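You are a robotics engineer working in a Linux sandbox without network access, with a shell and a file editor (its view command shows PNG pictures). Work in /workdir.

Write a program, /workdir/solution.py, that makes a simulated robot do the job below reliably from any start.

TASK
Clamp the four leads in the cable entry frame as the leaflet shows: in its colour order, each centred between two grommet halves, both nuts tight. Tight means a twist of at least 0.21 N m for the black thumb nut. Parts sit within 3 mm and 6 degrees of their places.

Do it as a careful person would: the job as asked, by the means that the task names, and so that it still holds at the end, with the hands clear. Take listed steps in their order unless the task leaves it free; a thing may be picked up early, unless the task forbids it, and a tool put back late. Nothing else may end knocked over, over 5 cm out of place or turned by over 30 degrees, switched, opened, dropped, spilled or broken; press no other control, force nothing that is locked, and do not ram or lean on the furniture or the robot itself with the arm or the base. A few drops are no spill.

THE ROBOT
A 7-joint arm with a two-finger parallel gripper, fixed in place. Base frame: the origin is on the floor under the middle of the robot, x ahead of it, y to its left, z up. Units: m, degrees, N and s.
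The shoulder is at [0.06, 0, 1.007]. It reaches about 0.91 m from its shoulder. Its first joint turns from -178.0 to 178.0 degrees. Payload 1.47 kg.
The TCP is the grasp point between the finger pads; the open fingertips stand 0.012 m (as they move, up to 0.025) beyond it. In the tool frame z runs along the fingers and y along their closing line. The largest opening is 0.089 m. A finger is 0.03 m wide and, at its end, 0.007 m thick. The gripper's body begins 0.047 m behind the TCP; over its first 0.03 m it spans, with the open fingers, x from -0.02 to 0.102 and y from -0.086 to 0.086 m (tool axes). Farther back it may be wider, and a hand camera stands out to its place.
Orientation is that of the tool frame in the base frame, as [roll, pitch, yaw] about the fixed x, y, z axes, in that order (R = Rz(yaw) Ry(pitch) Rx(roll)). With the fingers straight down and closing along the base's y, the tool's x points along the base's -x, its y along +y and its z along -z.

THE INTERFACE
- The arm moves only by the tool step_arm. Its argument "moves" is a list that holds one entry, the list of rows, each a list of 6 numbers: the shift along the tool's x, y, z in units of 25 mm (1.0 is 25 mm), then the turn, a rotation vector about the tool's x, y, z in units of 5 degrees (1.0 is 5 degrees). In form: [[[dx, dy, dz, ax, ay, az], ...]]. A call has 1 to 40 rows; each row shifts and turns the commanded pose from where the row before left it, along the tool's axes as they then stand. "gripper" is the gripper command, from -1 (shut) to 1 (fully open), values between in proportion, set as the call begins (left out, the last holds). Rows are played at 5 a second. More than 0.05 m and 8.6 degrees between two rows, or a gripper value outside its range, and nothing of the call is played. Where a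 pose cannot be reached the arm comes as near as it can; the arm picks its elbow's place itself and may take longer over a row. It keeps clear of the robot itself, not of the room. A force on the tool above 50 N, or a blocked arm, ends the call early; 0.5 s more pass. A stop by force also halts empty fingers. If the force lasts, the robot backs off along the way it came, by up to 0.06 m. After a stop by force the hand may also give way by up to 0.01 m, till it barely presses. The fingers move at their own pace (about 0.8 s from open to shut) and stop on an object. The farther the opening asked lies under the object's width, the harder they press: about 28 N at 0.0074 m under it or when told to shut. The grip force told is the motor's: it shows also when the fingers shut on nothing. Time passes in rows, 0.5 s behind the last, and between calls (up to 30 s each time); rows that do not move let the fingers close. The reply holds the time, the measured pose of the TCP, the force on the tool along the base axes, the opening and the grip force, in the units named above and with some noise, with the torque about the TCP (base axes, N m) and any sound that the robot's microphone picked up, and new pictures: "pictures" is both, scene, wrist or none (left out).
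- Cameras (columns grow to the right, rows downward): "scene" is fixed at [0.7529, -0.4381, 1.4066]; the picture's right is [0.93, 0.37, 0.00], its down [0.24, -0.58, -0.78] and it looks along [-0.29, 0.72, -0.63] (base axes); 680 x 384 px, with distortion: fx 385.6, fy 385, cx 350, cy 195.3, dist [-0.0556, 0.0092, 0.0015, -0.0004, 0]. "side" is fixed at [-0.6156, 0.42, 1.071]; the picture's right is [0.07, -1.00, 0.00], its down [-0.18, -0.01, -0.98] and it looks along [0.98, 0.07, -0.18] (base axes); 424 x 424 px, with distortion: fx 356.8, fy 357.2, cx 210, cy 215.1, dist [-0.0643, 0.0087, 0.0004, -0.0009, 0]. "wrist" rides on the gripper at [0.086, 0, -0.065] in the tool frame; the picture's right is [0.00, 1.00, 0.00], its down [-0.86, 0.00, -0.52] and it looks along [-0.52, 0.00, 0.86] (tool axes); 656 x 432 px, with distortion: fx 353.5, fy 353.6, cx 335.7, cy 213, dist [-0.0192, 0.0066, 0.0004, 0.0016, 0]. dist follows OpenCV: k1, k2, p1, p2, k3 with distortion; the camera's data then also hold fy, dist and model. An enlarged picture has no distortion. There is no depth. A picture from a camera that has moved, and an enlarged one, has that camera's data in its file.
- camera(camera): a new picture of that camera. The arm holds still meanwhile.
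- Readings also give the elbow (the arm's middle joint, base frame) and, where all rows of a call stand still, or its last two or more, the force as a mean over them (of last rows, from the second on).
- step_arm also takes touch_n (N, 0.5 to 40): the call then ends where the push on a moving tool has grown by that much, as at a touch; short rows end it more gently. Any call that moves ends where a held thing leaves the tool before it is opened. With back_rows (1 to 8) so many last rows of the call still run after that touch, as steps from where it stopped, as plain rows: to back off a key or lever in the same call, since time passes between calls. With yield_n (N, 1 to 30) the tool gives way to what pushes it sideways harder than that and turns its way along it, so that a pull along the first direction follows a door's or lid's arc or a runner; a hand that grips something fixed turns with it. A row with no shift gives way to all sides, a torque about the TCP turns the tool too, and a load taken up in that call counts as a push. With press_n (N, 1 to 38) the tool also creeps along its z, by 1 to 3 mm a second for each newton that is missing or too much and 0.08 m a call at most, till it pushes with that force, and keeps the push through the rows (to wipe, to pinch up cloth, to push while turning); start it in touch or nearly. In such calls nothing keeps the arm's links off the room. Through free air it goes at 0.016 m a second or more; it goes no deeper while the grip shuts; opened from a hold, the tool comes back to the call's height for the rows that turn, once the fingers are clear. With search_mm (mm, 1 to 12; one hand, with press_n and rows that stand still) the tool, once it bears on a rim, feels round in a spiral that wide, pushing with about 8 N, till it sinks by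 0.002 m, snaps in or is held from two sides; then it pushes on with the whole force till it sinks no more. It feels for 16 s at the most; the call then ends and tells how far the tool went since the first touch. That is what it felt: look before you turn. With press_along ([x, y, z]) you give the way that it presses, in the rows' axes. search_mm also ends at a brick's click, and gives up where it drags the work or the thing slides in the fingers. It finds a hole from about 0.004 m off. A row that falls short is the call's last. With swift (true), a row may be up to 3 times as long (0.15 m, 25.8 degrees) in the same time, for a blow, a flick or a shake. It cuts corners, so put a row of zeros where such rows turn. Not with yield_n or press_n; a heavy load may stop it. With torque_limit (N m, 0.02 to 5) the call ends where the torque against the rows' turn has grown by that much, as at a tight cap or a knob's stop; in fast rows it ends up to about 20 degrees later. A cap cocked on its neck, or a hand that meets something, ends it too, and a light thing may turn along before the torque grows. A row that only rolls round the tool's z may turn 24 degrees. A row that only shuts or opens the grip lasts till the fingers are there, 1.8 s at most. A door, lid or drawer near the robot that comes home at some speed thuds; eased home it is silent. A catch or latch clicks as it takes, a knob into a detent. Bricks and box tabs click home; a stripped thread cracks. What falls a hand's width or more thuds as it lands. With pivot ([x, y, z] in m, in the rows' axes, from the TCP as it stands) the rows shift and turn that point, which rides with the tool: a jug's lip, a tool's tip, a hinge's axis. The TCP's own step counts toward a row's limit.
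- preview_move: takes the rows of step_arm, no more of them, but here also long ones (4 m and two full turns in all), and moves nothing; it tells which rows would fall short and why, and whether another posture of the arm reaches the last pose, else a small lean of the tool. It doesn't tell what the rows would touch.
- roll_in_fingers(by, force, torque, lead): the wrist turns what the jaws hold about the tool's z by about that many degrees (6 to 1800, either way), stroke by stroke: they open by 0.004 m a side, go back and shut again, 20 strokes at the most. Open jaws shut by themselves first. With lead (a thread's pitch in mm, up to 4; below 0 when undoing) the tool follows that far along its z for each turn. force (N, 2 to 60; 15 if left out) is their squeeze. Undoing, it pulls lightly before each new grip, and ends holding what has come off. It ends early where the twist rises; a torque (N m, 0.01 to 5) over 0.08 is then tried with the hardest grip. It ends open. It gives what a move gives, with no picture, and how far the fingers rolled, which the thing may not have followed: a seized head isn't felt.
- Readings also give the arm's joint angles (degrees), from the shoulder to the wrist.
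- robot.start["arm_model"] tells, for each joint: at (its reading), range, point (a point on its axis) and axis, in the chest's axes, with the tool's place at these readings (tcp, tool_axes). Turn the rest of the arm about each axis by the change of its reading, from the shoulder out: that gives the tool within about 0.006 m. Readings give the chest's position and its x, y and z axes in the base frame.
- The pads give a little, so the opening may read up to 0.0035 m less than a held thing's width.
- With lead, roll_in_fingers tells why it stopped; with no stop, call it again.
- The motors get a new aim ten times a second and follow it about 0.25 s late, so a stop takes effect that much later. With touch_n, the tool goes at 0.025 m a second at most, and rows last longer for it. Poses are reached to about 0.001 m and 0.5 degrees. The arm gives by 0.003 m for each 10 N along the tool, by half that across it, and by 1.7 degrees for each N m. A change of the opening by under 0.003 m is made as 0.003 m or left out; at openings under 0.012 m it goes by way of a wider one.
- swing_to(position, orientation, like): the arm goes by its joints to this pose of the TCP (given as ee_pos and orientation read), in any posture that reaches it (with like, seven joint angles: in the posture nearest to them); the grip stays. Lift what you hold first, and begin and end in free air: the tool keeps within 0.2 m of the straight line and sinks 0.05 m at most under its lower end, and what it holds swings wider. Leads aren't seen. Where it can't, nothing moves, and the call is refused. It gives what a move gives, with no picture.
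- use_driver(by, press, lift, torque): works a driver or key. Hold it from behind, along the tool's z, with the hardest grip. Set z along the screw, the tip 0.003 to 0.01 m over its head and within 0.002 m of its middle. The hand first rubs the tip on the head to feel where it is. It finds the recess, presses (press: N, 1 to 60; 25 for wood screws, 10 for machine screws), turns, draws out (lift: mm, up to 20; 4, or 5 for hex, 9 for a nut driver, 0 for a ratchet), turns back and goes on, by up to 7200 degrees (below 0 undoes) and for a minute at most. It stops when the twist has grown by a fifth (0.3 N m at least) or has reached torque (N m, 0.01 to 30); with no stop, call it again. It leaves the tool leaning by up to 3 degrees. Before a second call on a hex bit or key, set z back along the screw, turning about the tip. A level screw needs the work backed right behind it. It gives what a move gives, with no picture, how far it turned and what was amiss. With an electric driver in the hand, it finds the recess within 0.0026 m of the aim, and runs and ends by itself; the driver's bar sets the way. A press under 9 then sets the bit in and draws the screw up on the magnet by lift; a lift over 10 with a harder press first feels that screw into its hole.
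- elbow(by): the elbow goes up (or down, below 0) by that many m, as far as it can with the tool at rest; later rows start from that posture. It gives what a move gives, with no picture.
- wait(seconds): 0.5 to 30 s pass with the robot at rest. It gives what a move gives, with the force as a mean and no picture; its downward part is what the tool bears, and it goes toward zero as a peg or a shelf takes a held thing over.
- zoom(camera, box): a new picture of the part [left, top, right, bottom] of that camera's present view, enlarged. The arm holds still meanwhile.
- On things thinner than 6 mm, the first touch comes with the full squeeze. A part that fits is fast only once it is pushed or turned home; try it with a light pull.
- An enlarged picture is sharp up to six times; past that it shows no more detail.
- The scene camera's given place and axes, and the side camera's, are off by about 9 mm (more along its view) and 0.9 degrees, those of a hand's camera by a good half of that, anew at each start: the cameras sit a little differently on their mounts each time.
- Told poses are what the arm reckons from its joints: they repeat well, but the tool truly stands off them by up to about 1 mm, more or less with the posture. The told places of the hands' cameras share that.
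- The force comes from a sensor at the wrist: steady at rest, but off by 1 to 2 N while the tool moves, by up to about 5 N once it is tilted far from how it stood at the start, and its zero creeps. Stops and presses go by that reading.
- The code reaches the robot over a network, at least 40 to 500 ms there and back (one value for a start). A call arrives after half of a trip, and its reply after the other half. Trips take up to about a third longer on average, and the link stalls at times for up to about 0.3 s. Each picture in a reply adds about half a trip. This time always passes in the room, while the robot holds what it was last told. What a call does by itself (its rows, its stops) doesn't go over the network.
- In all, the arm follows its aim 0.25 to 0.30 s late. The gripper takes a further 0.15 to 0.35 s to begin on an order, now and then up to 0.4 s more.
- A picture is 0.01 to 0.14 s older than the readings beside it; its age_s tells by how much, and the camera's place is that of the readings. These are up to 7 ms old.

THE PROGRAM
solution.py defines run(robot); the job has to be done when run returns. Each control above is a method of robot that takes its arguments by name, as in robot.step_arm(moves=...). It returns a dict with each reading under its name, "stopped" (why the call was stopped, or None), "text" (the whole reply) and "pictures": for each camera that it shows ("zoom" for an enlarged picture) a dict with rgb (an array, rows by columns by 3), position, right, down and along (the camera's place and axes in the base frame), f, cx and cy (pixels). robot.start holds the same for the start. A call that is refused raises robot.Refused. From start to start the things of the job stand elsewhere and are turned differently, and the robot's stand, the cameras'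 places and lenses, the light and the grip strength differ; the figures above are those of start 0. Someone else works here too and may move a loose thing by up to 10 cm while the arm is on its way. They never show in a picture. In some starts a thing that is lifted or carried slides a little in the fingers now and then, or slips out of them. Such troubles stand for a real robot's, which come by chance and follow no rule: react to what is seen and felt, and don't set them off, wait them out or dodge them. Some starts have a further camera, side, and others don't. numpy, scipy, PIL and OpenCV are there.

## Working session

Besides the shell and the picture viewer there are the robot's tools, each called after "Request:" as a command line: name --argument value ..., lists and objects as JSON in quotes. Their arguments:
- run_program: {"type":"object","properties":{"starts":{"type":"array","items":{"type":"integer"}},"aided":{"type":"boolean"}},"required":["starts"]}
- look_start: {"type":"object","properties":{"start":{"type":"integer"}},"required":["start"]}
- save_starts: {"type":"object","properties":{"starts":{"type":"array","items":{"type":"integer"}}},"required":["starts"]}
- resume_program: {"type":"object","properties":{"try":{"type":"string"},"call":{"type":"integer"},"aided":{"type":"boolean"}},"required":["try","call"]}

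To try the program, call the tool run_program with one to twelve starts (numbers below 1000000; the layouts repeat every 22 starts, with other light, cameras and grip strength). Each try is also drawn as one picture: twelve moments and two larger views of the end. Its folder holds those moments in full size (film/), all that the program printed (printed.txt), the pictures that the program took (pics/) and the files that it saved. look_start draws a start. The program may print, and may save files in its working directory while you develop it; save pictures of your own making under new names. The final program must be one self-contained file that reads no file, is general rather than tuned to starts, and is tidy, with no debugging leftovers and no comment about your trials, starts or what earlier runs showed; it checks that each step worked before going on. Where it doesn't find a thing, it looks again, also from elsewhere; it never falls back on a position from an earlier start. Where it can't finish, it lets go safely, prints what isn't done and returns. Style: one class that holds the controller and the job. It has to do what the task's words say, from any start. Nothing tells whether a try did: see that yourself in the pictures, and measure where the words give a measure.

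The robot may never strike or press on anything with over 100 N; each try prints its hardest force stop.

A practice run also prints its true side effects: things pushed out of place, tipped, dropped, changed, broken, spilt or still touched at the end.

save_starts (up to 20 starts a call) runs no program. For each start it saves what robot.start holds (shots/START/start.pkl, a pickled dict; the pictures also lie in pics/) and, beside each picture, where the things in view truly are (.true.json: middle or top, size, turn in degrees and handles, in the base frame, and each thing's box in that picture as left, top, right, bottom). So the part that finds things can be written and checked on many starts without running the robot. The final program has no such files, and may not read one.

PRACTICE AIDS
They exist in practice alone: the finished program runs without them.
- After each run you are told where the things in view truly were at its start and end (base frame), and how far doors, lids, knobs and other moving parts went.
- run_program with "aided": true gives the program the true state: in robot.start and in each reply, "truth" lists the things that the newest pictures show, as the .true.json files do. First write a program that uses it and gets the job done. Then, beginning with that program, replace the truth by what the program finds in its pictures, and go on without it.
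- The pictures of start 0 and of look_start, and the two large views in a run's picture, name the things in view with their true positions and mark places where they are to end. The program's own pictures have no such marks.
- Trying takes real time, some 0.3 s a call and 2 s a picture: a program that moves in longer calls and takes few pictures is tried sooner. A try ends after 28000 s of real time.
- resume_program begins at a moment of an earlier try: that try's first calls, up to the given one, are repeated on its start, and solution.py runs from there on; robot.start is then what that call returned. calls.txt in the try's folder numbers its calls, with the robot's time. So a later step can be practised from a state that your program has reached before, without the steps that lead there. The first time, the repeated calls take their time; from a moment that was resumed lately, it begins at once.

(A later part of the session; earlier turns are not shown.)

View /workdir/tmp/m0.png

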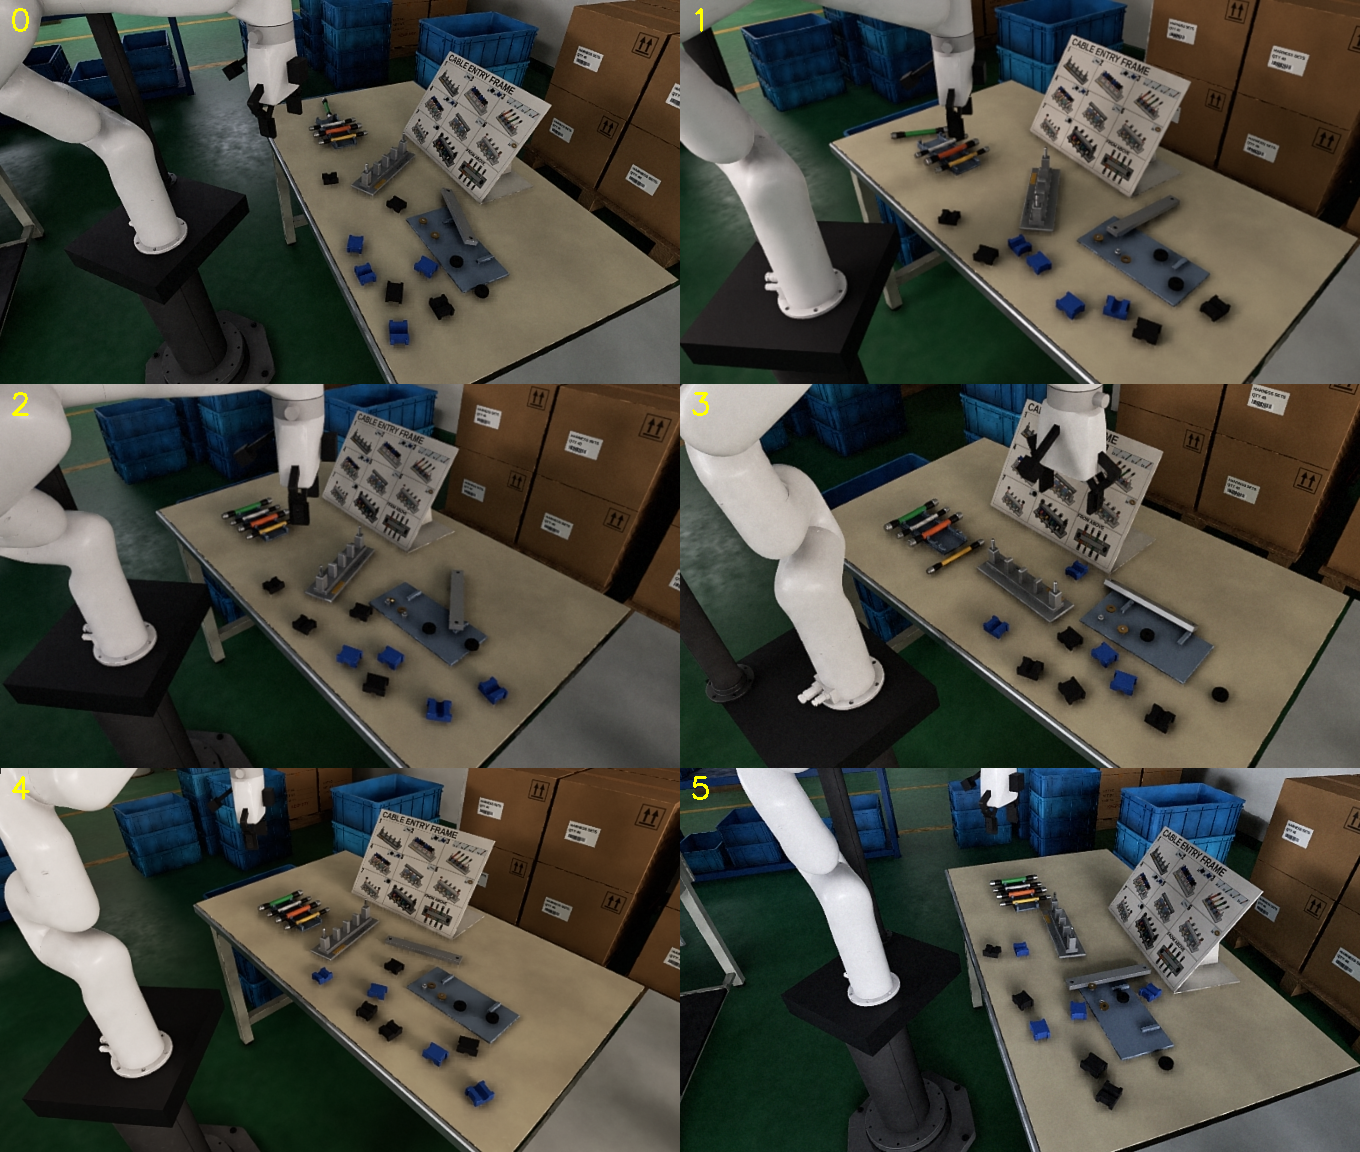

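View /workdir/tmp/m1.png

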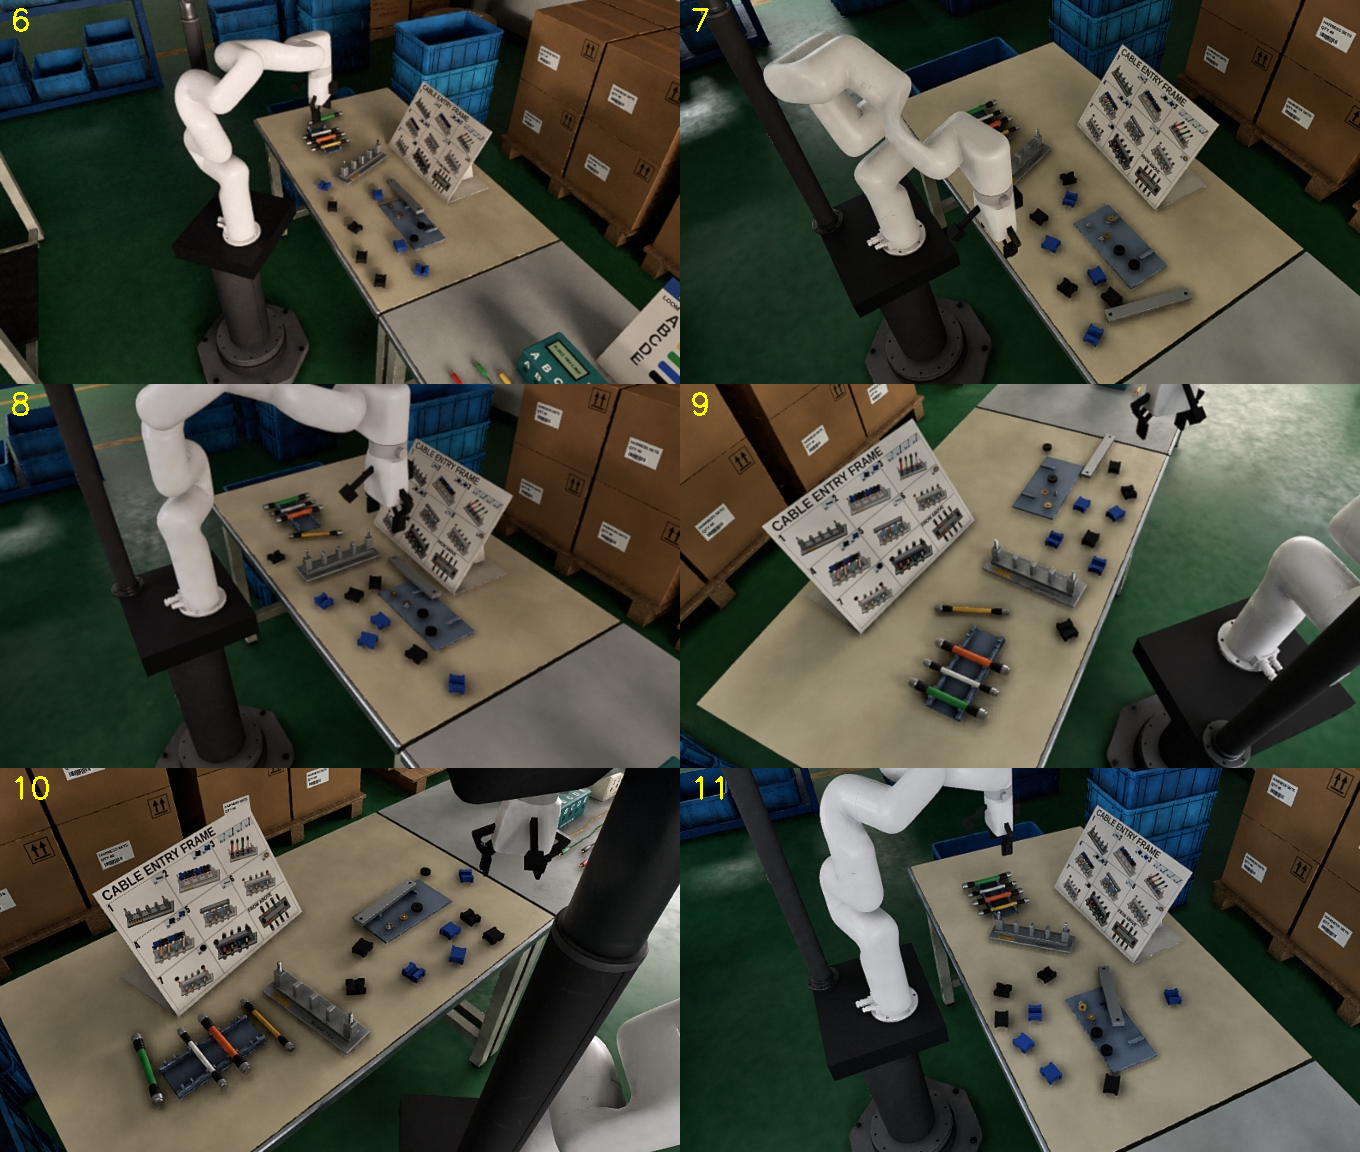

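View /workdir/tmp/m2.png

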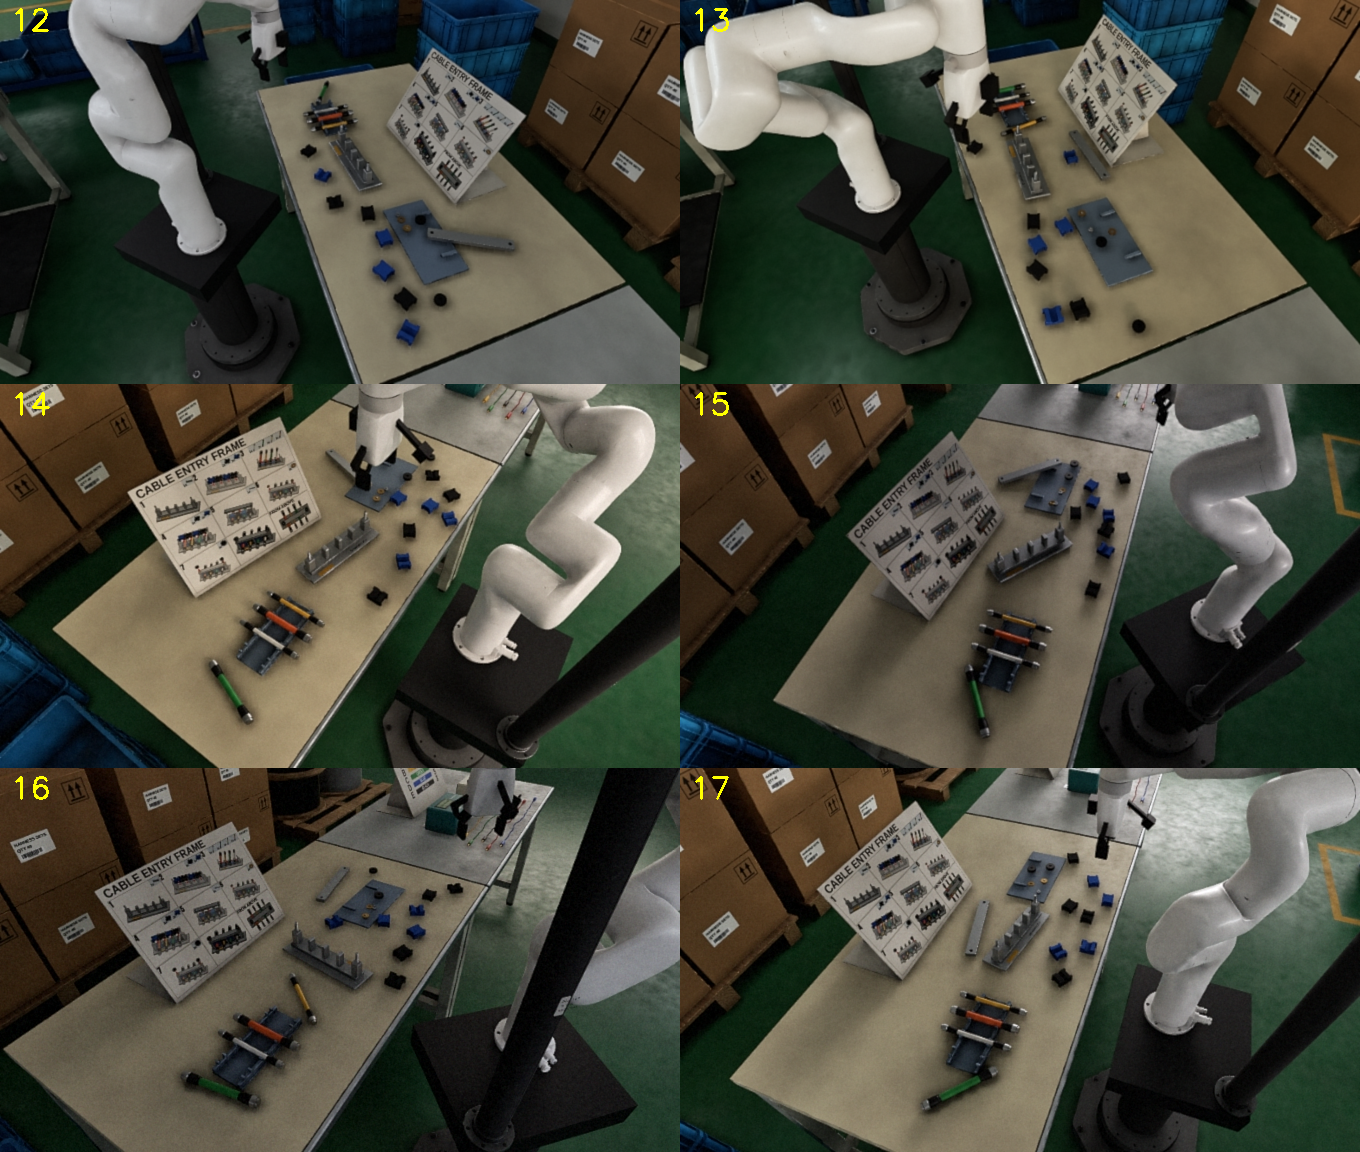

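View /workdir/tmp/m3.png

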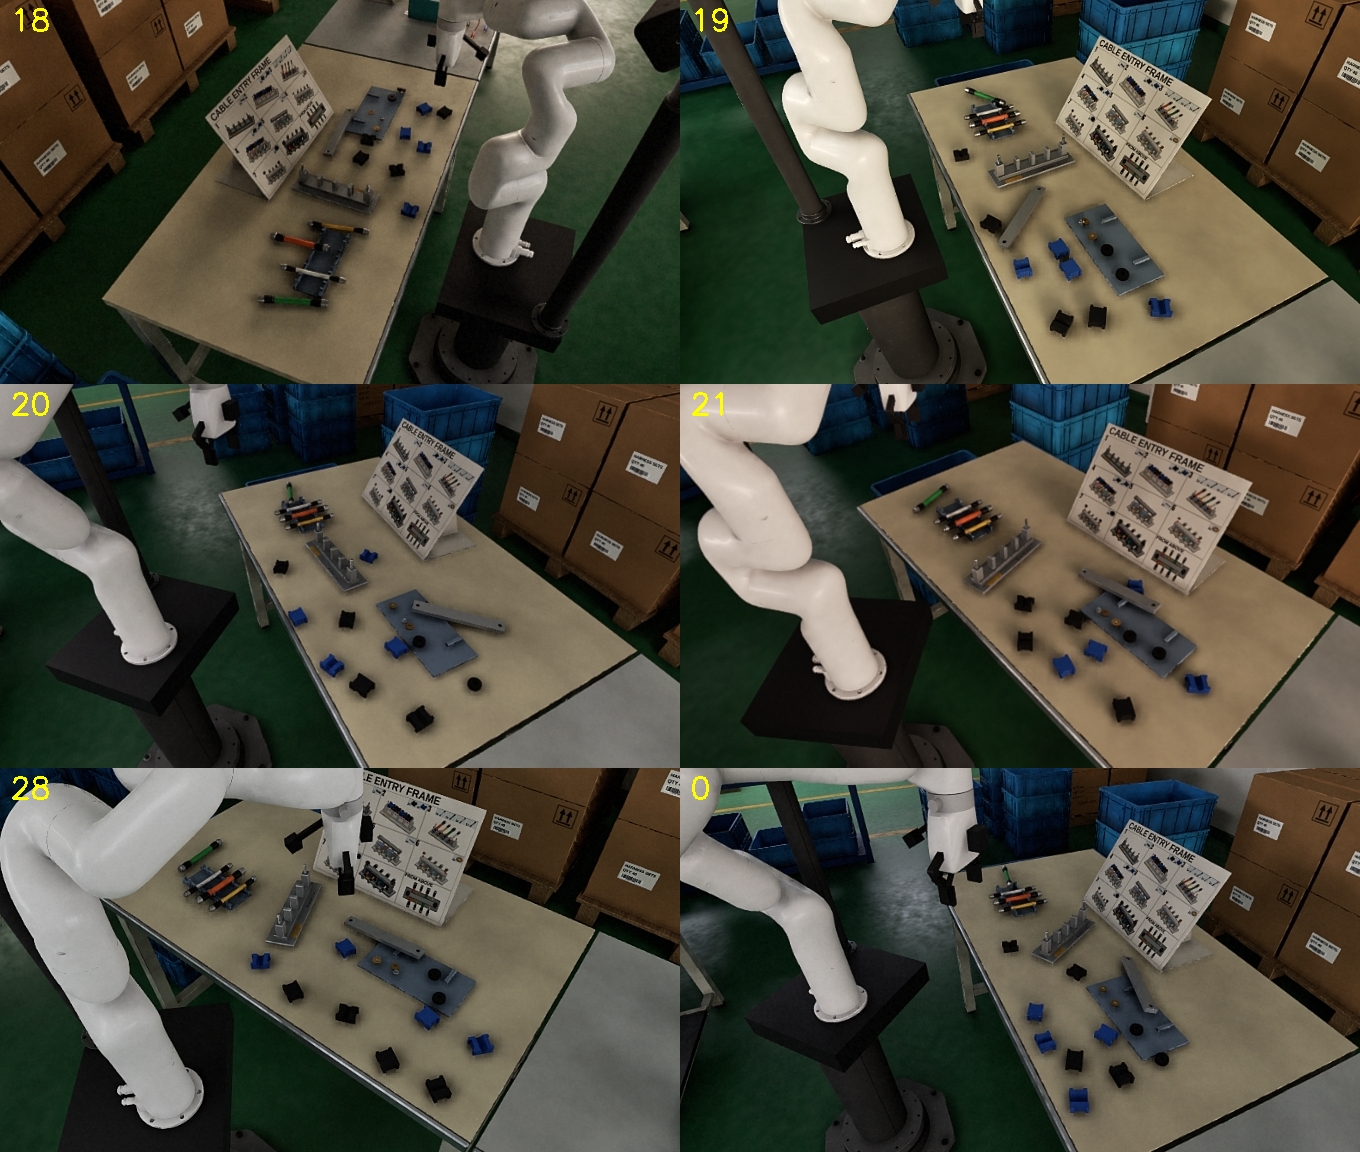

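```bash
cd /workdir; python3 -c "
import json
for s in (11,18,28):
    seen={}
    for c in ('scene','side','wrist'):
        for t in json.load(open(f'shots/{s}/pics/000_{c}.true.json'))['things']:
            t.pop('box',None); seen[tuple(t['centre'])]=t
    print(s)
    for t in sorted(seen.values(),key=lambda t:t['name']): print('  ',list(t.values()))
"
cat > solution.py <<'EOF'
import numpy as np
def run(robot):
    r=robot.zoom(camera='scene',box=[400,45,560,210])
    print(r['text'])
    for b in ([430,45,520,125],[480,70,560,150],[400,90,480,170],[440,120,520,205]):
        robot.zoom(camera='scene',box=b)
    robot.zoom(camera='side',box=[115,160,240,260])
EOF
```

```text
11
   ['black grommet half', [0.471, -0.077, 0.749], [0.043, 0.034, 0.018], -163.0, 0, [0.74, 0.758]]
   ['black grommet half', [0.457, -0.452, 0.749], [0.043, 0.034, 0.018], -128.0, 180, [0.74, 0.758]]
   ['black grommet half', [0.339, -0.081, 0.749], [0.043, 0.034, 0.018], -38.0, 0, [0.74, 0.758]]
   ['black grommet half', [0.298, -0.17, 0.749], [0.043, 0.034, 0.018], -114.0, 180, [0.74, 0.758]]
   ['blue grommet half', [0.744, -0.289, 0.749], [0.043, 0.034, 0.018], 72.0, 0, [0.74, 0.758]]
   ['blue grommet half', [0.343, -0.367, 0.749], [0.043, 0.034, 0.018], -80.0, 180, [0.74, 0.758]]
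   ['blue grommet half', [0.385, -0.187, 0.749], [0.043, 0.034, 0.018], 65.0, 0, [0.74, 0.758]]
   ['blue grommet half', [0.319, -0.262, 0.749], [0.043, 0.034, 0.018], -70.0, 180, [0.74, 0.758]]
   ['brass washer', [0.504, -0.223, 0.752], [0.021, 0.021, 0.002], 174.0, 32, [0.744, 0.76]]
   ['brass washer', [0.507, -0.265, 0.756], [0.021, 0.021, 0.002], 174.0, 0, [0.755, 0.757]]
   ['cable entry frame', [0.5, 0.084, 0.782], [0.25, 0.076, 0.084], -40.0, 0, [0.74, 0.824]]
   ['clamp bar', [0.59, -0.219, 0.759], [0.224, 0.03, 0.012], -111.0, 7, [0.74, 0.779]]
   ['green sample lead', [0.47, 0.385, 0.765], [0.021, 0.172, 0.021], -90.0, 0, [0.755, 0.776]]
   ['orange sample lead', [0.47, 0.285, 0.765], [0.021, 0.172, 0.021], -90.0, 0, [0.755, 0.776]]
   ['white sample lead', [0.47, 0.335, 0.763], [0.016, 0.172, 0.016], -90.0, 0, [0.755, 0.771]]
   ['yellow sample lead', [0.47, 0.235, 0.763], [0.016, 0.172, 0.016], -90.0, 0, [0.755, 0.771]]
18
   ['black grommet half', [0.39, -0.163, 0.749], [0.043, 0.034, 0.018], 30.0, 0, [0.74, 0.758]]
   ['black grommet half', [0.324, -0.469, 0.749], [0.043, 0.034, 0.018], -115.0, 180, [0.74, 0.758]]
   ['black grommet half', [0.516, -0.256, 0.749], [0.043, 0.034, 0.018], 5.0, 0, [0.74, 0.758]]
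   ['black grommet half', [0.509, -0.172, 0.749], [0.043, 0.034, 0.018], -105.0, 180, [0.74, 0.758]]
   ['blue grommet half', [0.309, -0.03, 0.749], [0.043, 0.034, 0.018], 177.0, 0, [0.74, 0.758]]
   ['blue grommet half', [0.391, -0.463, 0.749], [0.043, 0.034, 0.018], -125.0, 180, [0.74, 0.758]]
   ['blue grommet half', [0.341, -0.286, 0.749], [0.043, 0.034, 0.018], -171.0, 0, [0.74, 0.758]]
   ['blue grommet half', [0.415, -0.326, 0.749], [0.043, 0.034, 0.018], -76.0, 180, [0.74, 0.758]]
   ['brass washer', [0.507, -0.31, 0.756], [0.021, 0.021, 0.002], 180.0, 0, [0.755, 0.757]]
   ['brass washer', [0.552, -0.386, 0.747], [0.021, 0.021, 0.002], -157.0, 0, [0.746, 0.748]]
   ['cable entry frame', [0.53, -0.02, 0.782], [0.25, 0.076, 0.084], -2.0, 0, [0.74, 0.824]]
   ['clamp bar', [0.616, -0.26, 0.749], [0.224, 0.03, 0.012], -87.0, 12, [0.74, 0.758]]
   ['green sample lead', [0.492, 0.344, 0.75], [0.021, 0.172, 0.021], -73.0, 0, [0.74, 0.761]]
   ['orange sample lead', [0.546, 0.185, 0.761], [0.021, 0.172, 0.021], 90.0, 7, [0.74, 0.781]]
   ['white sample lead', [0.474, 0.262, 0.763], [0.016, 0.172, 0.016], 96.0, 0, [0.755, 0.771]]
   ['yellow sample lead', [0.475, 0.096, 0.748], [0.016, 0.172, 0.016], -80.0, 60, [0.737, 0.759]]
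28
   ['black grommet half', [0.42, 0.144, 0.749], [0.043, 0.034, 0.018], -24.0, 0, [0.74, 0.758]]
   ['black grommet half', [0.484, 0.021, 0.749], [0.043, 0.034, 0.018], -77.0, 180, [0.74, 0.758]]
   ['black grommet half', [0.569, -0.055, 0.749], [0.043, 0.034, 0.018], 100.0, 0, [0.74, 0.758]]
   ['black grommet half', [0.307, 0.221, 0.749], [0.043, 0.034, 0.018], -71.0, 180, [0.74, 0.758]]
   ['blue grommet half', [0.236, 0.324, 0.749], [0.043, 0.034, 0.018], 174.0, 0, [0.74, 0.758]]
   ['blue grommet half', [0.588, 0.11, 0.749], [0.043, 0.034, 0.018], -57.0, 180, [0.74, 0.758]]
   ['blue grommet half', [0.68, 0.029, 0.749], [0.043, 0.034, 0.018], -176.0, 0, [0.74, 0.758]]
   ['blue grommet half', [0.441, 0.338, 0.749], [0.043, 0.034, 0.018], -67.0, 180, [0.74, 0.758]]
   ['brass washer', [0.507, 0.281, 0.756], [0.021, 0.021, 0.002], -137.0, 0, [0.755, 0.757]]
   ['brass washer', [0.548, 0.263, 0.747], [0.021, 0.021, 0.002], -141.0, 0, [0.746, 0.748]]
   ['cable entry frame', [0.327, 0.493, 0.782], [0.25, 0.076, 0.084], 68.0, 0, [0.74, 0.824]]
   ['clamp bar', [0.537, 0.358, 0.756], [0.224, 0.03, 0.012], -46.0, 5, [0.74, 0.772]]
   ['green sample lead', [0.058, 0.779, 0.751], [0.021, 0.172, 0.021], -40.0, 152, [0.737, 0.765]]
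   ['orange sample lead', [0.131, 0.605, 0.765], [0.021, 0.172, 0.021], -45.0, 0, [0.755, 0.776]]
   ['white sample lead', [0.095, 0.64, 0.763], [0.016, 0.172, 0.016], -45.0, 0, [0.755, 0.771]]
   ['yellow sample lead', [0.166, 0.569, 0.763], [0.016, 0.172, 0.016], -45.0, 0, [0.755, 0.771]]
```

Request:
run_program --starts '[0]'

```text
start 0: the program ran to its end; ended at 2 s after 6 calls; force stops 0; side effects: none; picture: runs/004_start0/film.png
truly, at the start (base frame, m): 
truly, at the end (base frame, m): 
2.27 times; it has an f, cx and cy of its own
```

```bash
cd /workdir; ls -R runs/004_start0 | head -60; cat runs/004_start0/printed.txt runs/004_start0/calls.txt; cat runs/004_start0/pics/001*.json
```

```text
runs/004_start0:
calls.txt
film
film.png
pics
printed.txt
solution.py

runs/004_start0/film:
00_0s.png
01_0s.png
02_0s.png
03_0s.png
04_0s.png
05_0s.png
06_2s.png
07_2s.png
08_2s.png
09_2s.png
10_2s.png
11_2s.png

runs/004_start0/pics:
000_scene.json
000_scene.png
000_side.json
000_side.png
000_wrist.json
000_wrist.png
001_zoom.json
001_zoom.png
002_zoom.json
002_zoom.png
003_zoom.json
003_zoom.png
004_zoom.json
004_zoom.png
005_zoom.json
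005_zoom.png
006_zoom.json
006_zoom.png
2.27 times; it has an f, cx and cy of its own
1 0.1 s zoom
2 0.4 s zoom
3 0.7 s zoom
4 1.0 s zoom
5 1.4 s zoom
6 1.7 s zoom
{"position": [0.7529, -0.4381, 1.4066], "right": [0.9273, 0.3742, 0.0], "down": [0.236, -0.5847, -0.7762], "along": [-0.2905, 0.7198, -0.6305], "f": 875.1, "cx": 38.4, "cy": 351.3, "age_s": 0.077}
```

View /workdir/runs/004_start0/pics/001_zoom.png

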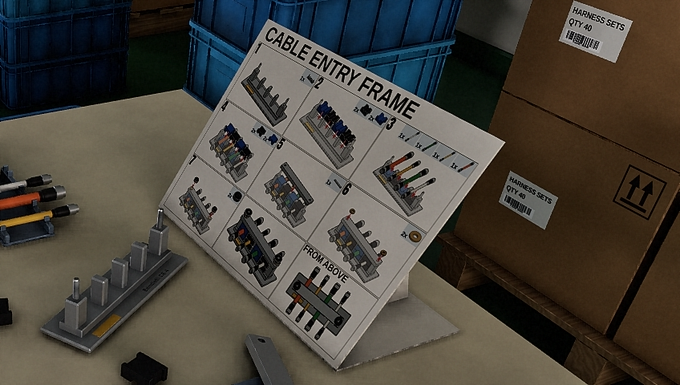

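View /workdir/runs/004_start0/pics/003_zoom.png

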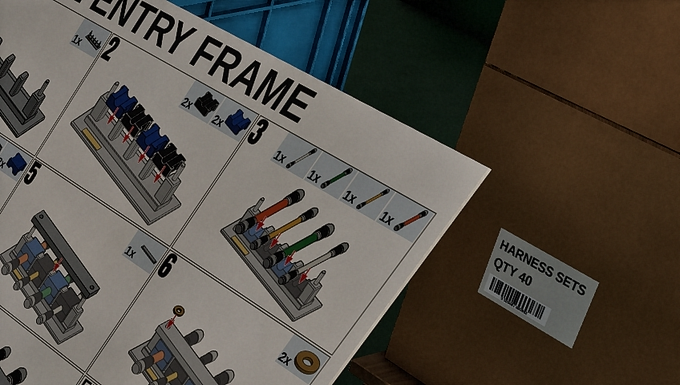

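View /workdir/runs/004_start0/film.png

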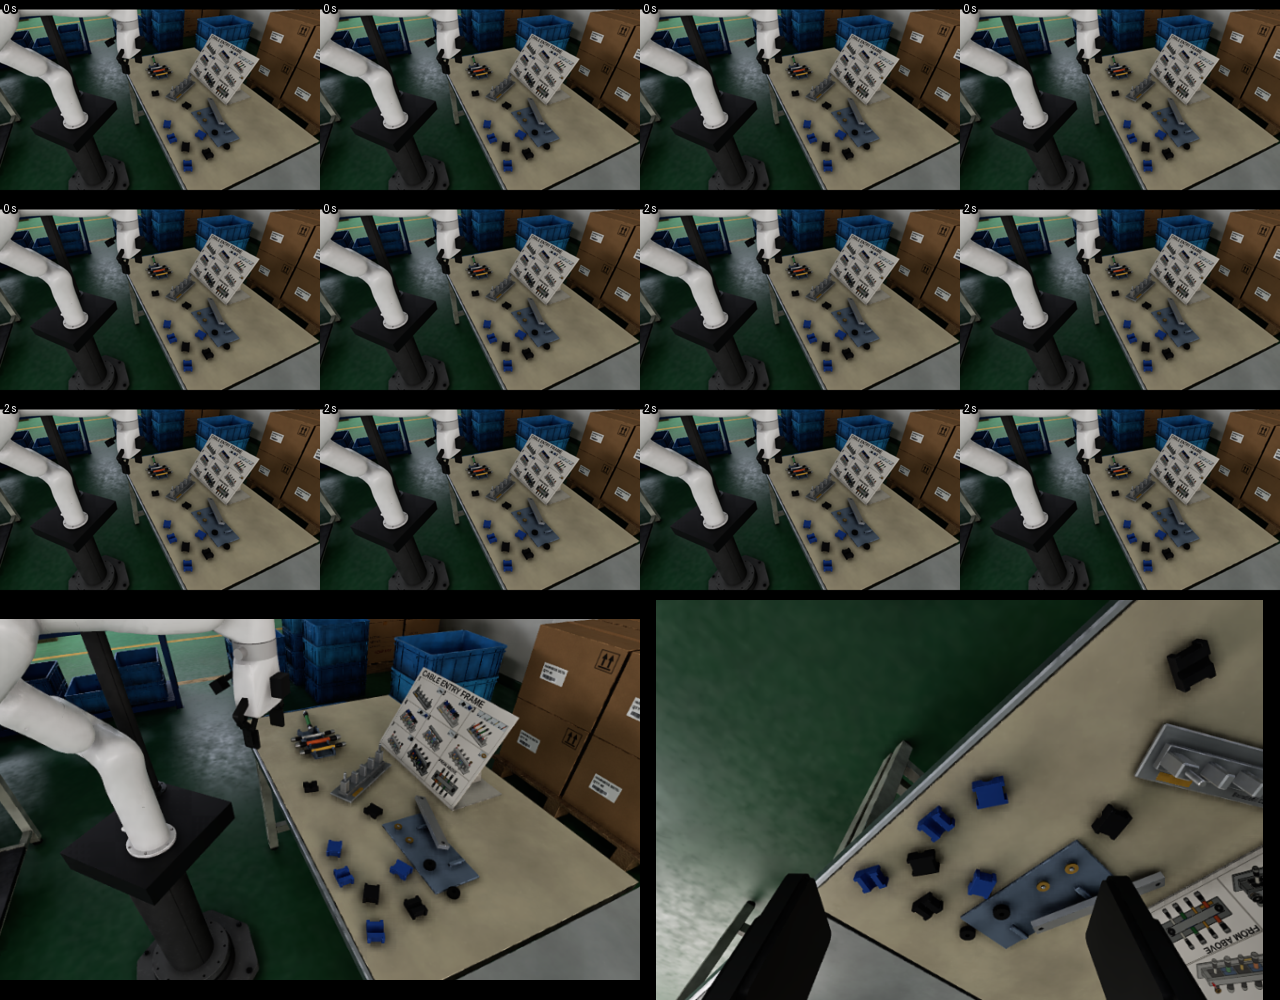

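```bash
cd /workdir; cat > dev.py <<'EOF'
import numpy as np, cv2, pickle, os
from scipy.spatial.transform import Rotation as Rot
np.set_printoptions(precision=4,suppress=True,linewidth=160)
CAM_T=np.array([0.086,0,-0.065])
def Rz(d): return Rot.from_euler('z',d,degrees=True).as_matrix()
def Ry(d): return Rot.from_euler('y',d,degrees=True).as_matrix()
def Rx(d): return Rot.from_euler('x',d,degrees=True).as_matrix()
def down(yaw):
    """fingers down, tool x pointing along heading yaw"""
    return Rz(yaw)@np.diag([1.,-1,-1])
class Dev:
    def __init__(s,robot):
        s.r=robot; s.take(robot.start); s.cp,s.cR=s.p.copy(),s.R.copy()
    def take(s,o):
        s.o=o
        if 'ee_pos' in o:
            s.p=np.array(o['ee_pos']); s.R=Rot.from_euler('xyz',o['orientation'],degrees=True).as_matrix()
        return o
    def show(s,tag=''):
        o=s.o; print(tag,'t',o['time_s'],'p',o['ee_pos'],o['orientation'],'F',o['contact_force'],'T',o['torque'],'gap',o['finger_gap'],o['gripper_force'],'stop',o['stopped'],'q',o['joint angles'])
    def rows(s,p,R,step=0.04,turn=8,p0=None,R0=None):
        p0=s.p if p0 is None else p0; R0=s.R if R0 is None else R0
        rv=Rot.from_matrix(R0.T@R).as_rotvec(); d=np.array(p)-p0
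        n=int(max(1,np.ceil(np.linalg.norm(d)/step),np.ceil(np.degrees(np.linalg.norm(rv))/turn)))
        out=[]
        for i in range(n):
            Ri=R0@Rot.from_rotvec(rv*i/n).as_matrix()
            out.append([*(Ri.T@d/n/0.025),*(np.degrees(rv)/n/5)])
        return [[float(v) for v in r] for r in out]
    def go(s,p,R=None,step=0.04,turn=8,**k):
        R=s.R if R is None else R
        rows=s.rows(p,R,step,turn)
        for i in range(0,len(rows),40):
            s.take(s.r.step_arm(moves=[rows[i:i+40]],**k))
        return s.o
    def grip(s,gap,n=5,**k):
        return s.take(s.r.step_arm(moves=[[[0]*6]*n],gripper=float(np.clip(gap/0.089*2-1,-1,1)),**k))
    def swing(s,p,R,**k):
        return s.take(s.r.swing_to(position=[float(v) for v in p],orientation=[float(v) for v in Rot.from_matrix(R).as_euler('xyz',degrees=True)],**k))
    def view(s,target,dist,R):
        a=R@np.array([-0.5173,0,0.8558])
        return np.array(target)-a*dist-R@CAM_T
    def pic(s,c='wrist'): return s.r.camera(camera=c)['pictures'][c]
    def zoomat(s,P,half,c='wrist',cam=None):
        cam=cam or s.pic(c)
        u=proj(cam,P); h,w=cam['rgb'].shape[:2]
        hw=half; hh=half*h/w
        return s.r.zoom(camera=c,box=[float(max(0,u[0]-hw)),float(max(0,u[1]-hh)),float(min(w,u[0]+hw)),float(min(h,u[1]+hh))])['pictures']['zoom']
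def proj(c,P):
    P=np.asarray(P,float)-np.array(c['position']); x=P@np.array(c['right']); y=P@np.array(c['down']); z=P@np.array(c['along'])
    x=x/z;y=y/z
    if 'dist' in c:
        k1,k2,p1,p2,k3=c['dist']; r=x*x+y*y; g=1+k1*r+k2*r*r+k3*r**3
        x,y=x*g+2*p1*x*y+p2*(r+2*x*x),y*g+p1*(r+2*y*y)+2*p2*x*y
    return np.stack([c['f']*x+c['cx'],c.get('fy',c['f'])*y+c['cy']],-1)
EOF
cat > solution.py <<'EOF'
import sys; sys.path.insert(0,'/workdir')
from dev import *
def run(robot):
    d=Dev(robot); print(os.getcwd())
    print(robot.start.get('truth'))
    # leaflet
    R=down(225)@Ry(-25)
    d.go([0.35,0.42,1.08],down(225)); d.show()
    d.go([0.36,0.40,1.03],R,pictures='both'); d.show()
    print(d.o['text'])
EOF
```

```text
(no output)
```

Request:
run_program --starts '[6]' --aided true

```text
start 6: the program ran to its end; ended at 4 s after 2 calls; force stops 0; side effects: none; picture: runs/005_start6/film.png
truly, at the start (base frame, m): cable entry frame middle [0.327, 0.493, 0.782], turned 68.0 degrees; orange sample lead middle [0.131, 0.605, 0.765], turned -45.0 degrees; blue grommet half middle [0.236, 0.324, 0.749], turned 174.0 degrees; blue grommet half middle [0.588, 0.11, 0.749], turned -57.0 degrees; yellow sample lead middle [0.166, 0.569, 0.763], turned -45.0 degrees; black grommet half middle [0.42, 0.144, 0.749], turned -24.0 degrees; black grommet half middle [0.484, 0.021, 0.749], turned -77.0 degrees; green sample lead middle [0.058, 0.779, 0.751], turned -40.0 degrees; blue grommet half middle [0.68, 0.029, 0.749], turned -176.0 degrees; blue grommet half middle [0.441, 0.338, 0.749], turned -67.0 degrees; white sample lead middle [0.095, 0.64, 0.763], turned -45.0 degrees; black grommet half middle [0.569, -0.055, 0.749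], turned 100.0 degrees; black grommet half middle [0.307, 0.221, 0.749], turned -71.0 degrees; clamp bar middle [0.537, 0.358, 0.756], turned -46.0 degrees; brass washer middle [0.507, 0.281, 0.756], turned -137.0 degrees; brass washer middle [0.548, 0.263, 0.747], turned -141.0 degrees
truly, at the end (base frame, m): cable entry frame middle [0.327, 0.493, 0.782], turned 68.0 degrees; orange sample lead middle [0.131, 0.605, 0.765], turned -45.0 degrees; blue grommet half middle [0.236, 0.324, 0.749], turned 174.0 degrees; blue grommet half middle [0.588, 0.11, 0.749], turned -57.0 degrees; yellow sample lead middle [0.166, 0.569, 0.763], turned -45.0 degrees; black grommet half middle [0.42, 0.144, 0.749], turned -24.0 degrees; black grommet half middle [0.484, 0.021, 0.749], turned -77.0 degrees; green sample lead middle [0.058, 0.779, 0.751], turned -40.0 degrees; blue grommet half middle [0.68, 0.029, 0.749], turned -176.0 degrees; blue grommet half middle [0.441, 0.338, 0.749], turned -67.0 degrees; white sample lead middle [0.095, 0.64, 0.763], turned -45.0 degrees; black grommet half middle [0.569, -0.055, 0.749], turned 100.0 degrees; black grommet half middle [0.307, 0.221, 0.749], turned -71.0 degrees; clamp bar middle [0.537, 0.358, 0.756], turned -46.0 degrees; brass washer middle [0.507, 0.281, 0.756], turned -137.0 degrees; brass washer middle [0.548, 0.263, 0.747], turned -141.0 degrees
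ze': [0.016, 0.172, 0.016], 'yaw': -45.0, 'tilt': 0, 'foot_top_z': [0.755, 0.771]}, {'name': 'black grommet half', 'centre': [0.42, 0.144, 0.749], 'size': [0.043, 0.034, 0.018], 'yaw': -24.0, 'tilt': 0, 'foot_top_z': [0.74, 0.758]}, {'name': 'black grommet half', 'centre': [0.484, 0.021, 0.749], 'size': [0.043, 0.034, 0.018], 'yaw': -77.0, 'tilt': 180, 'foot_top_z': [0.74, 0.758]}, {'name': 'green sample lead', 'centre': [0.058, 0.779, 0.751], 'size': [0.021, 0.172, 0.021], 'yaw': -40.0, 'tilt': 152, 'foot_top_z': [0.737, 0.765]}, {'name': 'blue grommet half', 'centre': [0.68, 0.029, 0.749], 'size': [0.043, 0.034, 0.018], 'yaw': -176.0, 'tilt': 0, 'foot_top_z': [0.74, 0.758]}, {'name': 'blue grommet half', 'centre': [0.441, 0.338, 0.749], 'size': [0.043, 0.034, 0.018], 'yaw': -67.0, 'tilt': 180, 'foot_top_z': [0.74, 0.758]}, {'name': 'white sample lead', 'centre': [0.095, 0.64, 0.763], 'size': [0.016, 0.172, 0.016], 'yaw': -45.0, 'tilt': 0, 'foot_top_z': [0.755, 0.771]}, {'name': 'black grommet half', 'centre': [0.569, -0.055, 0.749], 'size': [0.043, 0.034, 0.018], 'yaw': 100.0, 'tilt': 0, 'foot_top_z': [0.74, 0.758]}, {'name': 'black grommet half', 'centre': [0.307, 0.221, 0.749], 'size': [0.043, 0.034, 0.018], 'yaw': -71.0, 'tilt': 180, 'foot_top_z': [0.74, 0.758]}, {'name': 'clamp bar', 'centre': [0.537, 0.358, 0.756], 'size': [0.224, 0.03, 0.012], 'yaw': -46.0, 'tilt': 5, 'foot_top_z': [0.74, 0.772]}, {'name': 'brass washer', 'centre': [0.507, 0.281, 0.756], 'size': [0.021, 0.021, 0.002], 'yaw': -137.0, 'tilt': 0, 'foot_top_z': [0.755, 0.757]}, {'name': 'brass washer', 'centre': [0.548, 0.263, 0.747], 'size': [0.021, 0.021, 0.002], 'yaw': -141.0, 'tilt': 0, 'foot_top_z': [0.746, 0.748]}]
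 t 1.9 p [0.3508, 0.4193, 1.0808] [-180.0, -0.2, -135.1] F [0.0, 0.4, 0.1] T [-0.06, -0.02, 0.01] gap 0.0888 0.0 stop None q [63.1, 6.7, -8.5, 90.3, 1.0, 83.3, -170.3]
 t 3.4 p [0.3591, 0.4012, 1.0292] [-179.9, 25.3, -134.9] F [-0.4, 0.2, 0.2] T [-0.03, -0.04, -0.01] gap 0.0888 0.0 stop None q [62.1, -12.8, -7.2, 129.1, -9.2, 38.9, -164.4]
time_s: 3.4
ee_pos: [0.3591, 0.4012, 1.0292]
orientation: [-179.9, 25.3, -134.9]
contact_force: [-0.4, 0.2, 0.2]
torque: [-0.03, -0.04, -0.01]
finger_gap: 0.0888
gripper_force: 0.0
joint angles: [62.1, -12.8, -7.2, 129.1, -9.2, 38.9, -164.4]
elbow: [0.059, -0.0161, 1.304]
joints allow a turn about the tool's z of: [360.0, -10.0]
chest position: [-0.0001, 0.0001, 1.0069]
chest axes: [[1.0, 0.0, 0.0], [0.0, 1.0, 0.0], [0.0, 0.0, 1.0]]
```

```bash
cd /workdir; head -c 300 runs/005_start6/printed.txt; ls runs/005_start6 runs/005_start6/pics
```

```text
/workdir/runs/005_start6
[{'name': 'cable entry frame', 'centre': [0.327, 0.493, 0.782], 'size': [0.25, 0.076, 0.084], 'yaw': 68.0, 'tilt': 0, 'foot_top_z': [0.74, 0.824]}, {'name': 'orange sample lead', 'centre': [0.131, 0.605, 0.765], 'size': [0.021, 0.172, 0.021], 'yaw': -45.0, 'tilt': 0, 'foot_truns/005_start6:
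calls.txt
film
film.png
pics
printed.txt
solution.py

runs/005_start6/pics:
000_scene.json
000_scene.png
000_side.json
000_side.png
000_wrist.json
000_wrist.png
002_scene.json
002_scene.png
002_wrist.json
002_wrist.png
```

View /workdir/runs/005_start6/film.png

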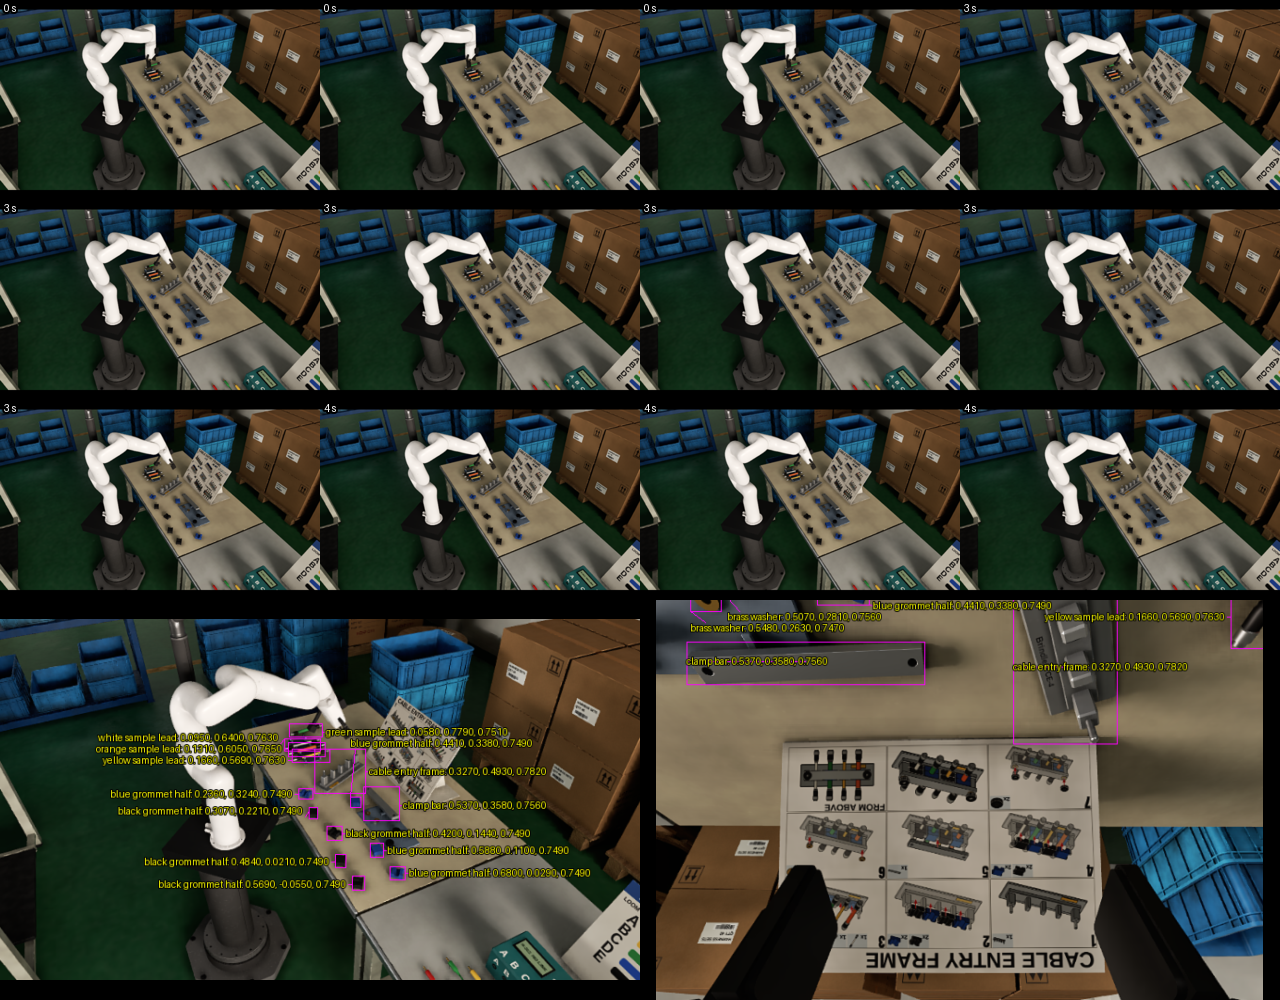

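```bash
cd /workdir; cat > solution.py <<'EOF'
import sys; sys.path.insert(0,'/workdir')
from dev import *
def run(robot):
    d=Dev(robot)
    d.go([0.35,0.42,1.08],down(225))
    R=down(225)@Ry(-38)
    d.go([0.385,0.42,1.06],R,pictures='wrist'); d.show()
    for b in ([110,30,470,270],):
        robot.zoom(camera='wrist',box=b)
    for j in range(3):
        for i in range(3):
            x=130+i*115;y=50+j*75
            robot.zoom(camera='wrist',box=[x-10,y-10,x+135,y+86])
EOF
```

```text
(no output)
```

Request:
run_program --starts '[1]'

```text
start 1: the program ran to its end; ended at 7 s after 12 calls; force stops 0; side effects: none; picture: runs/006_start1/film.png
truly, at the start (base frame, m): 
truly, at the end (base frame, m): 
 t 3.6 p [0.3844, 0.4189, 1.0591] [180.0, 38.2, -135.2] F [-1.5, 1.0, 0.0] T [-0.14, -0.14, -0.14] gap 0.0888 0.0 stop None q [49.6, -13.8, 3.2, 132.4, -10.7, 23.9, -163.4]
```

View /workdir/runs/006_start1/pics/002_wrist.png

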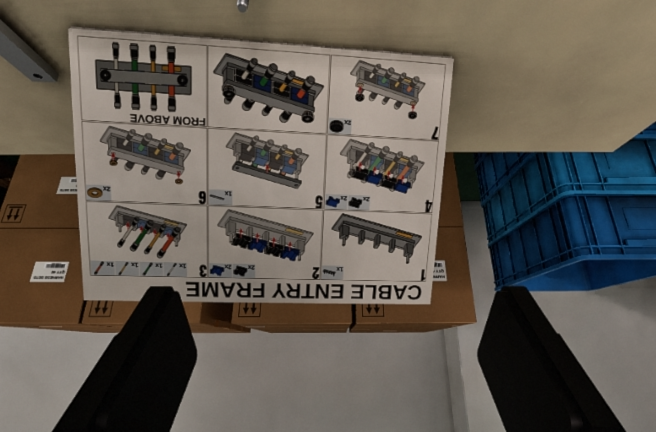

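```bash
cd /workdir; cat > solution.py <<'EOF'
def run(robot):
    for j,y in enumerate((35,118,197)):
        for i,x in enumerate((76,205,320)):
            robot.zoom(camera='wrist',box=[x-5,y-5,x+135,y+87])
EOF
```

```text
(no output)
```

Request:
resume_program --try "006_start1" --call 2

```text
start 1: the program ran to its end; ended at 7 s after 9 calls; force stops 0; side effects: none; picture: runs/007_start1/film.png
truly, at the start (base frame, m): 
truly, at the end (base frame, m):
```

```bash
cd /workdir; ls runs/007_start1/pics; cat > mont.py <<'EOF'
import sys,cv2,numpy as np,glob
def mont(files,out,cols=2,rot=False,gain=1.0,scale=1.0,label=True):
    ims=[]
    for f in files:
        im=cv2.imread(f) if isinstance(f,str) else f
        if rot: im=im[::-1,::-1].copy()
        if gain!=1: im=(255*(im/255.)**(1/gain)).astype(np.uint8)
        if scale!=1: im=cv2.resize(im,None,fx=scale,fy=scale,interpolation=cv2.INTER_AREA if scale<1 else cv2.INTER_CUBIC)
        if label and isinstance(f,str): cv2.putText(im,f.split('/')[-1][:-4],(4,14),0,0.45,(0,255,255),1)
        ims.append(im)
    H=max(i.shape[0] for i in ims);W=max(i.shape[1] for i in ims)
    rows=-(-len(ims)//cols); M=np.zeros((rows*H,cols*W,3),np.uint8)
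    for k,im in enumerate(ims): M[k//cols*H:k//cols*H+im.shape[0],k%cols*W:k%cols*W+im.shape[1]]=im
    cv2.imwrite(out,M)
if __name__=='__main__':
    import argparse
    a=argparse.ArgumentParser(); a.add_argument('out'); a.add_argument('files',nargs='+'); a.add_argument('-c',type=int,default=2); a.add_argument('-r',action='store_true'); a.add_argument('-g',type=float,default=1); a.add_argument('-s',type=float,default=1)
    a=a.parse_args(); mont(a.files,a.out,a.c,a.r,a.g,a.s)
EOF
python3 mont.py tmp/a.png $(ls -r runs/007_start1/pics/*zoom.png) -c 3 -r -g 1.4
```

```text
002_wrist.json
002_wrist.png
003_zoom.json
003_zoom.png
004_zoom.json
004_zoom.png
005_zoom.json
005_zoom.png
006_zoom.json
006_zoom.png
007_zoom.json
007_zoom.png
009_zoom.json
009_zoom.png
010_zoom.json
010_zoom.png
011_zoom.json
011_zoom.png
012_zoom.json
012_zoom.png
```

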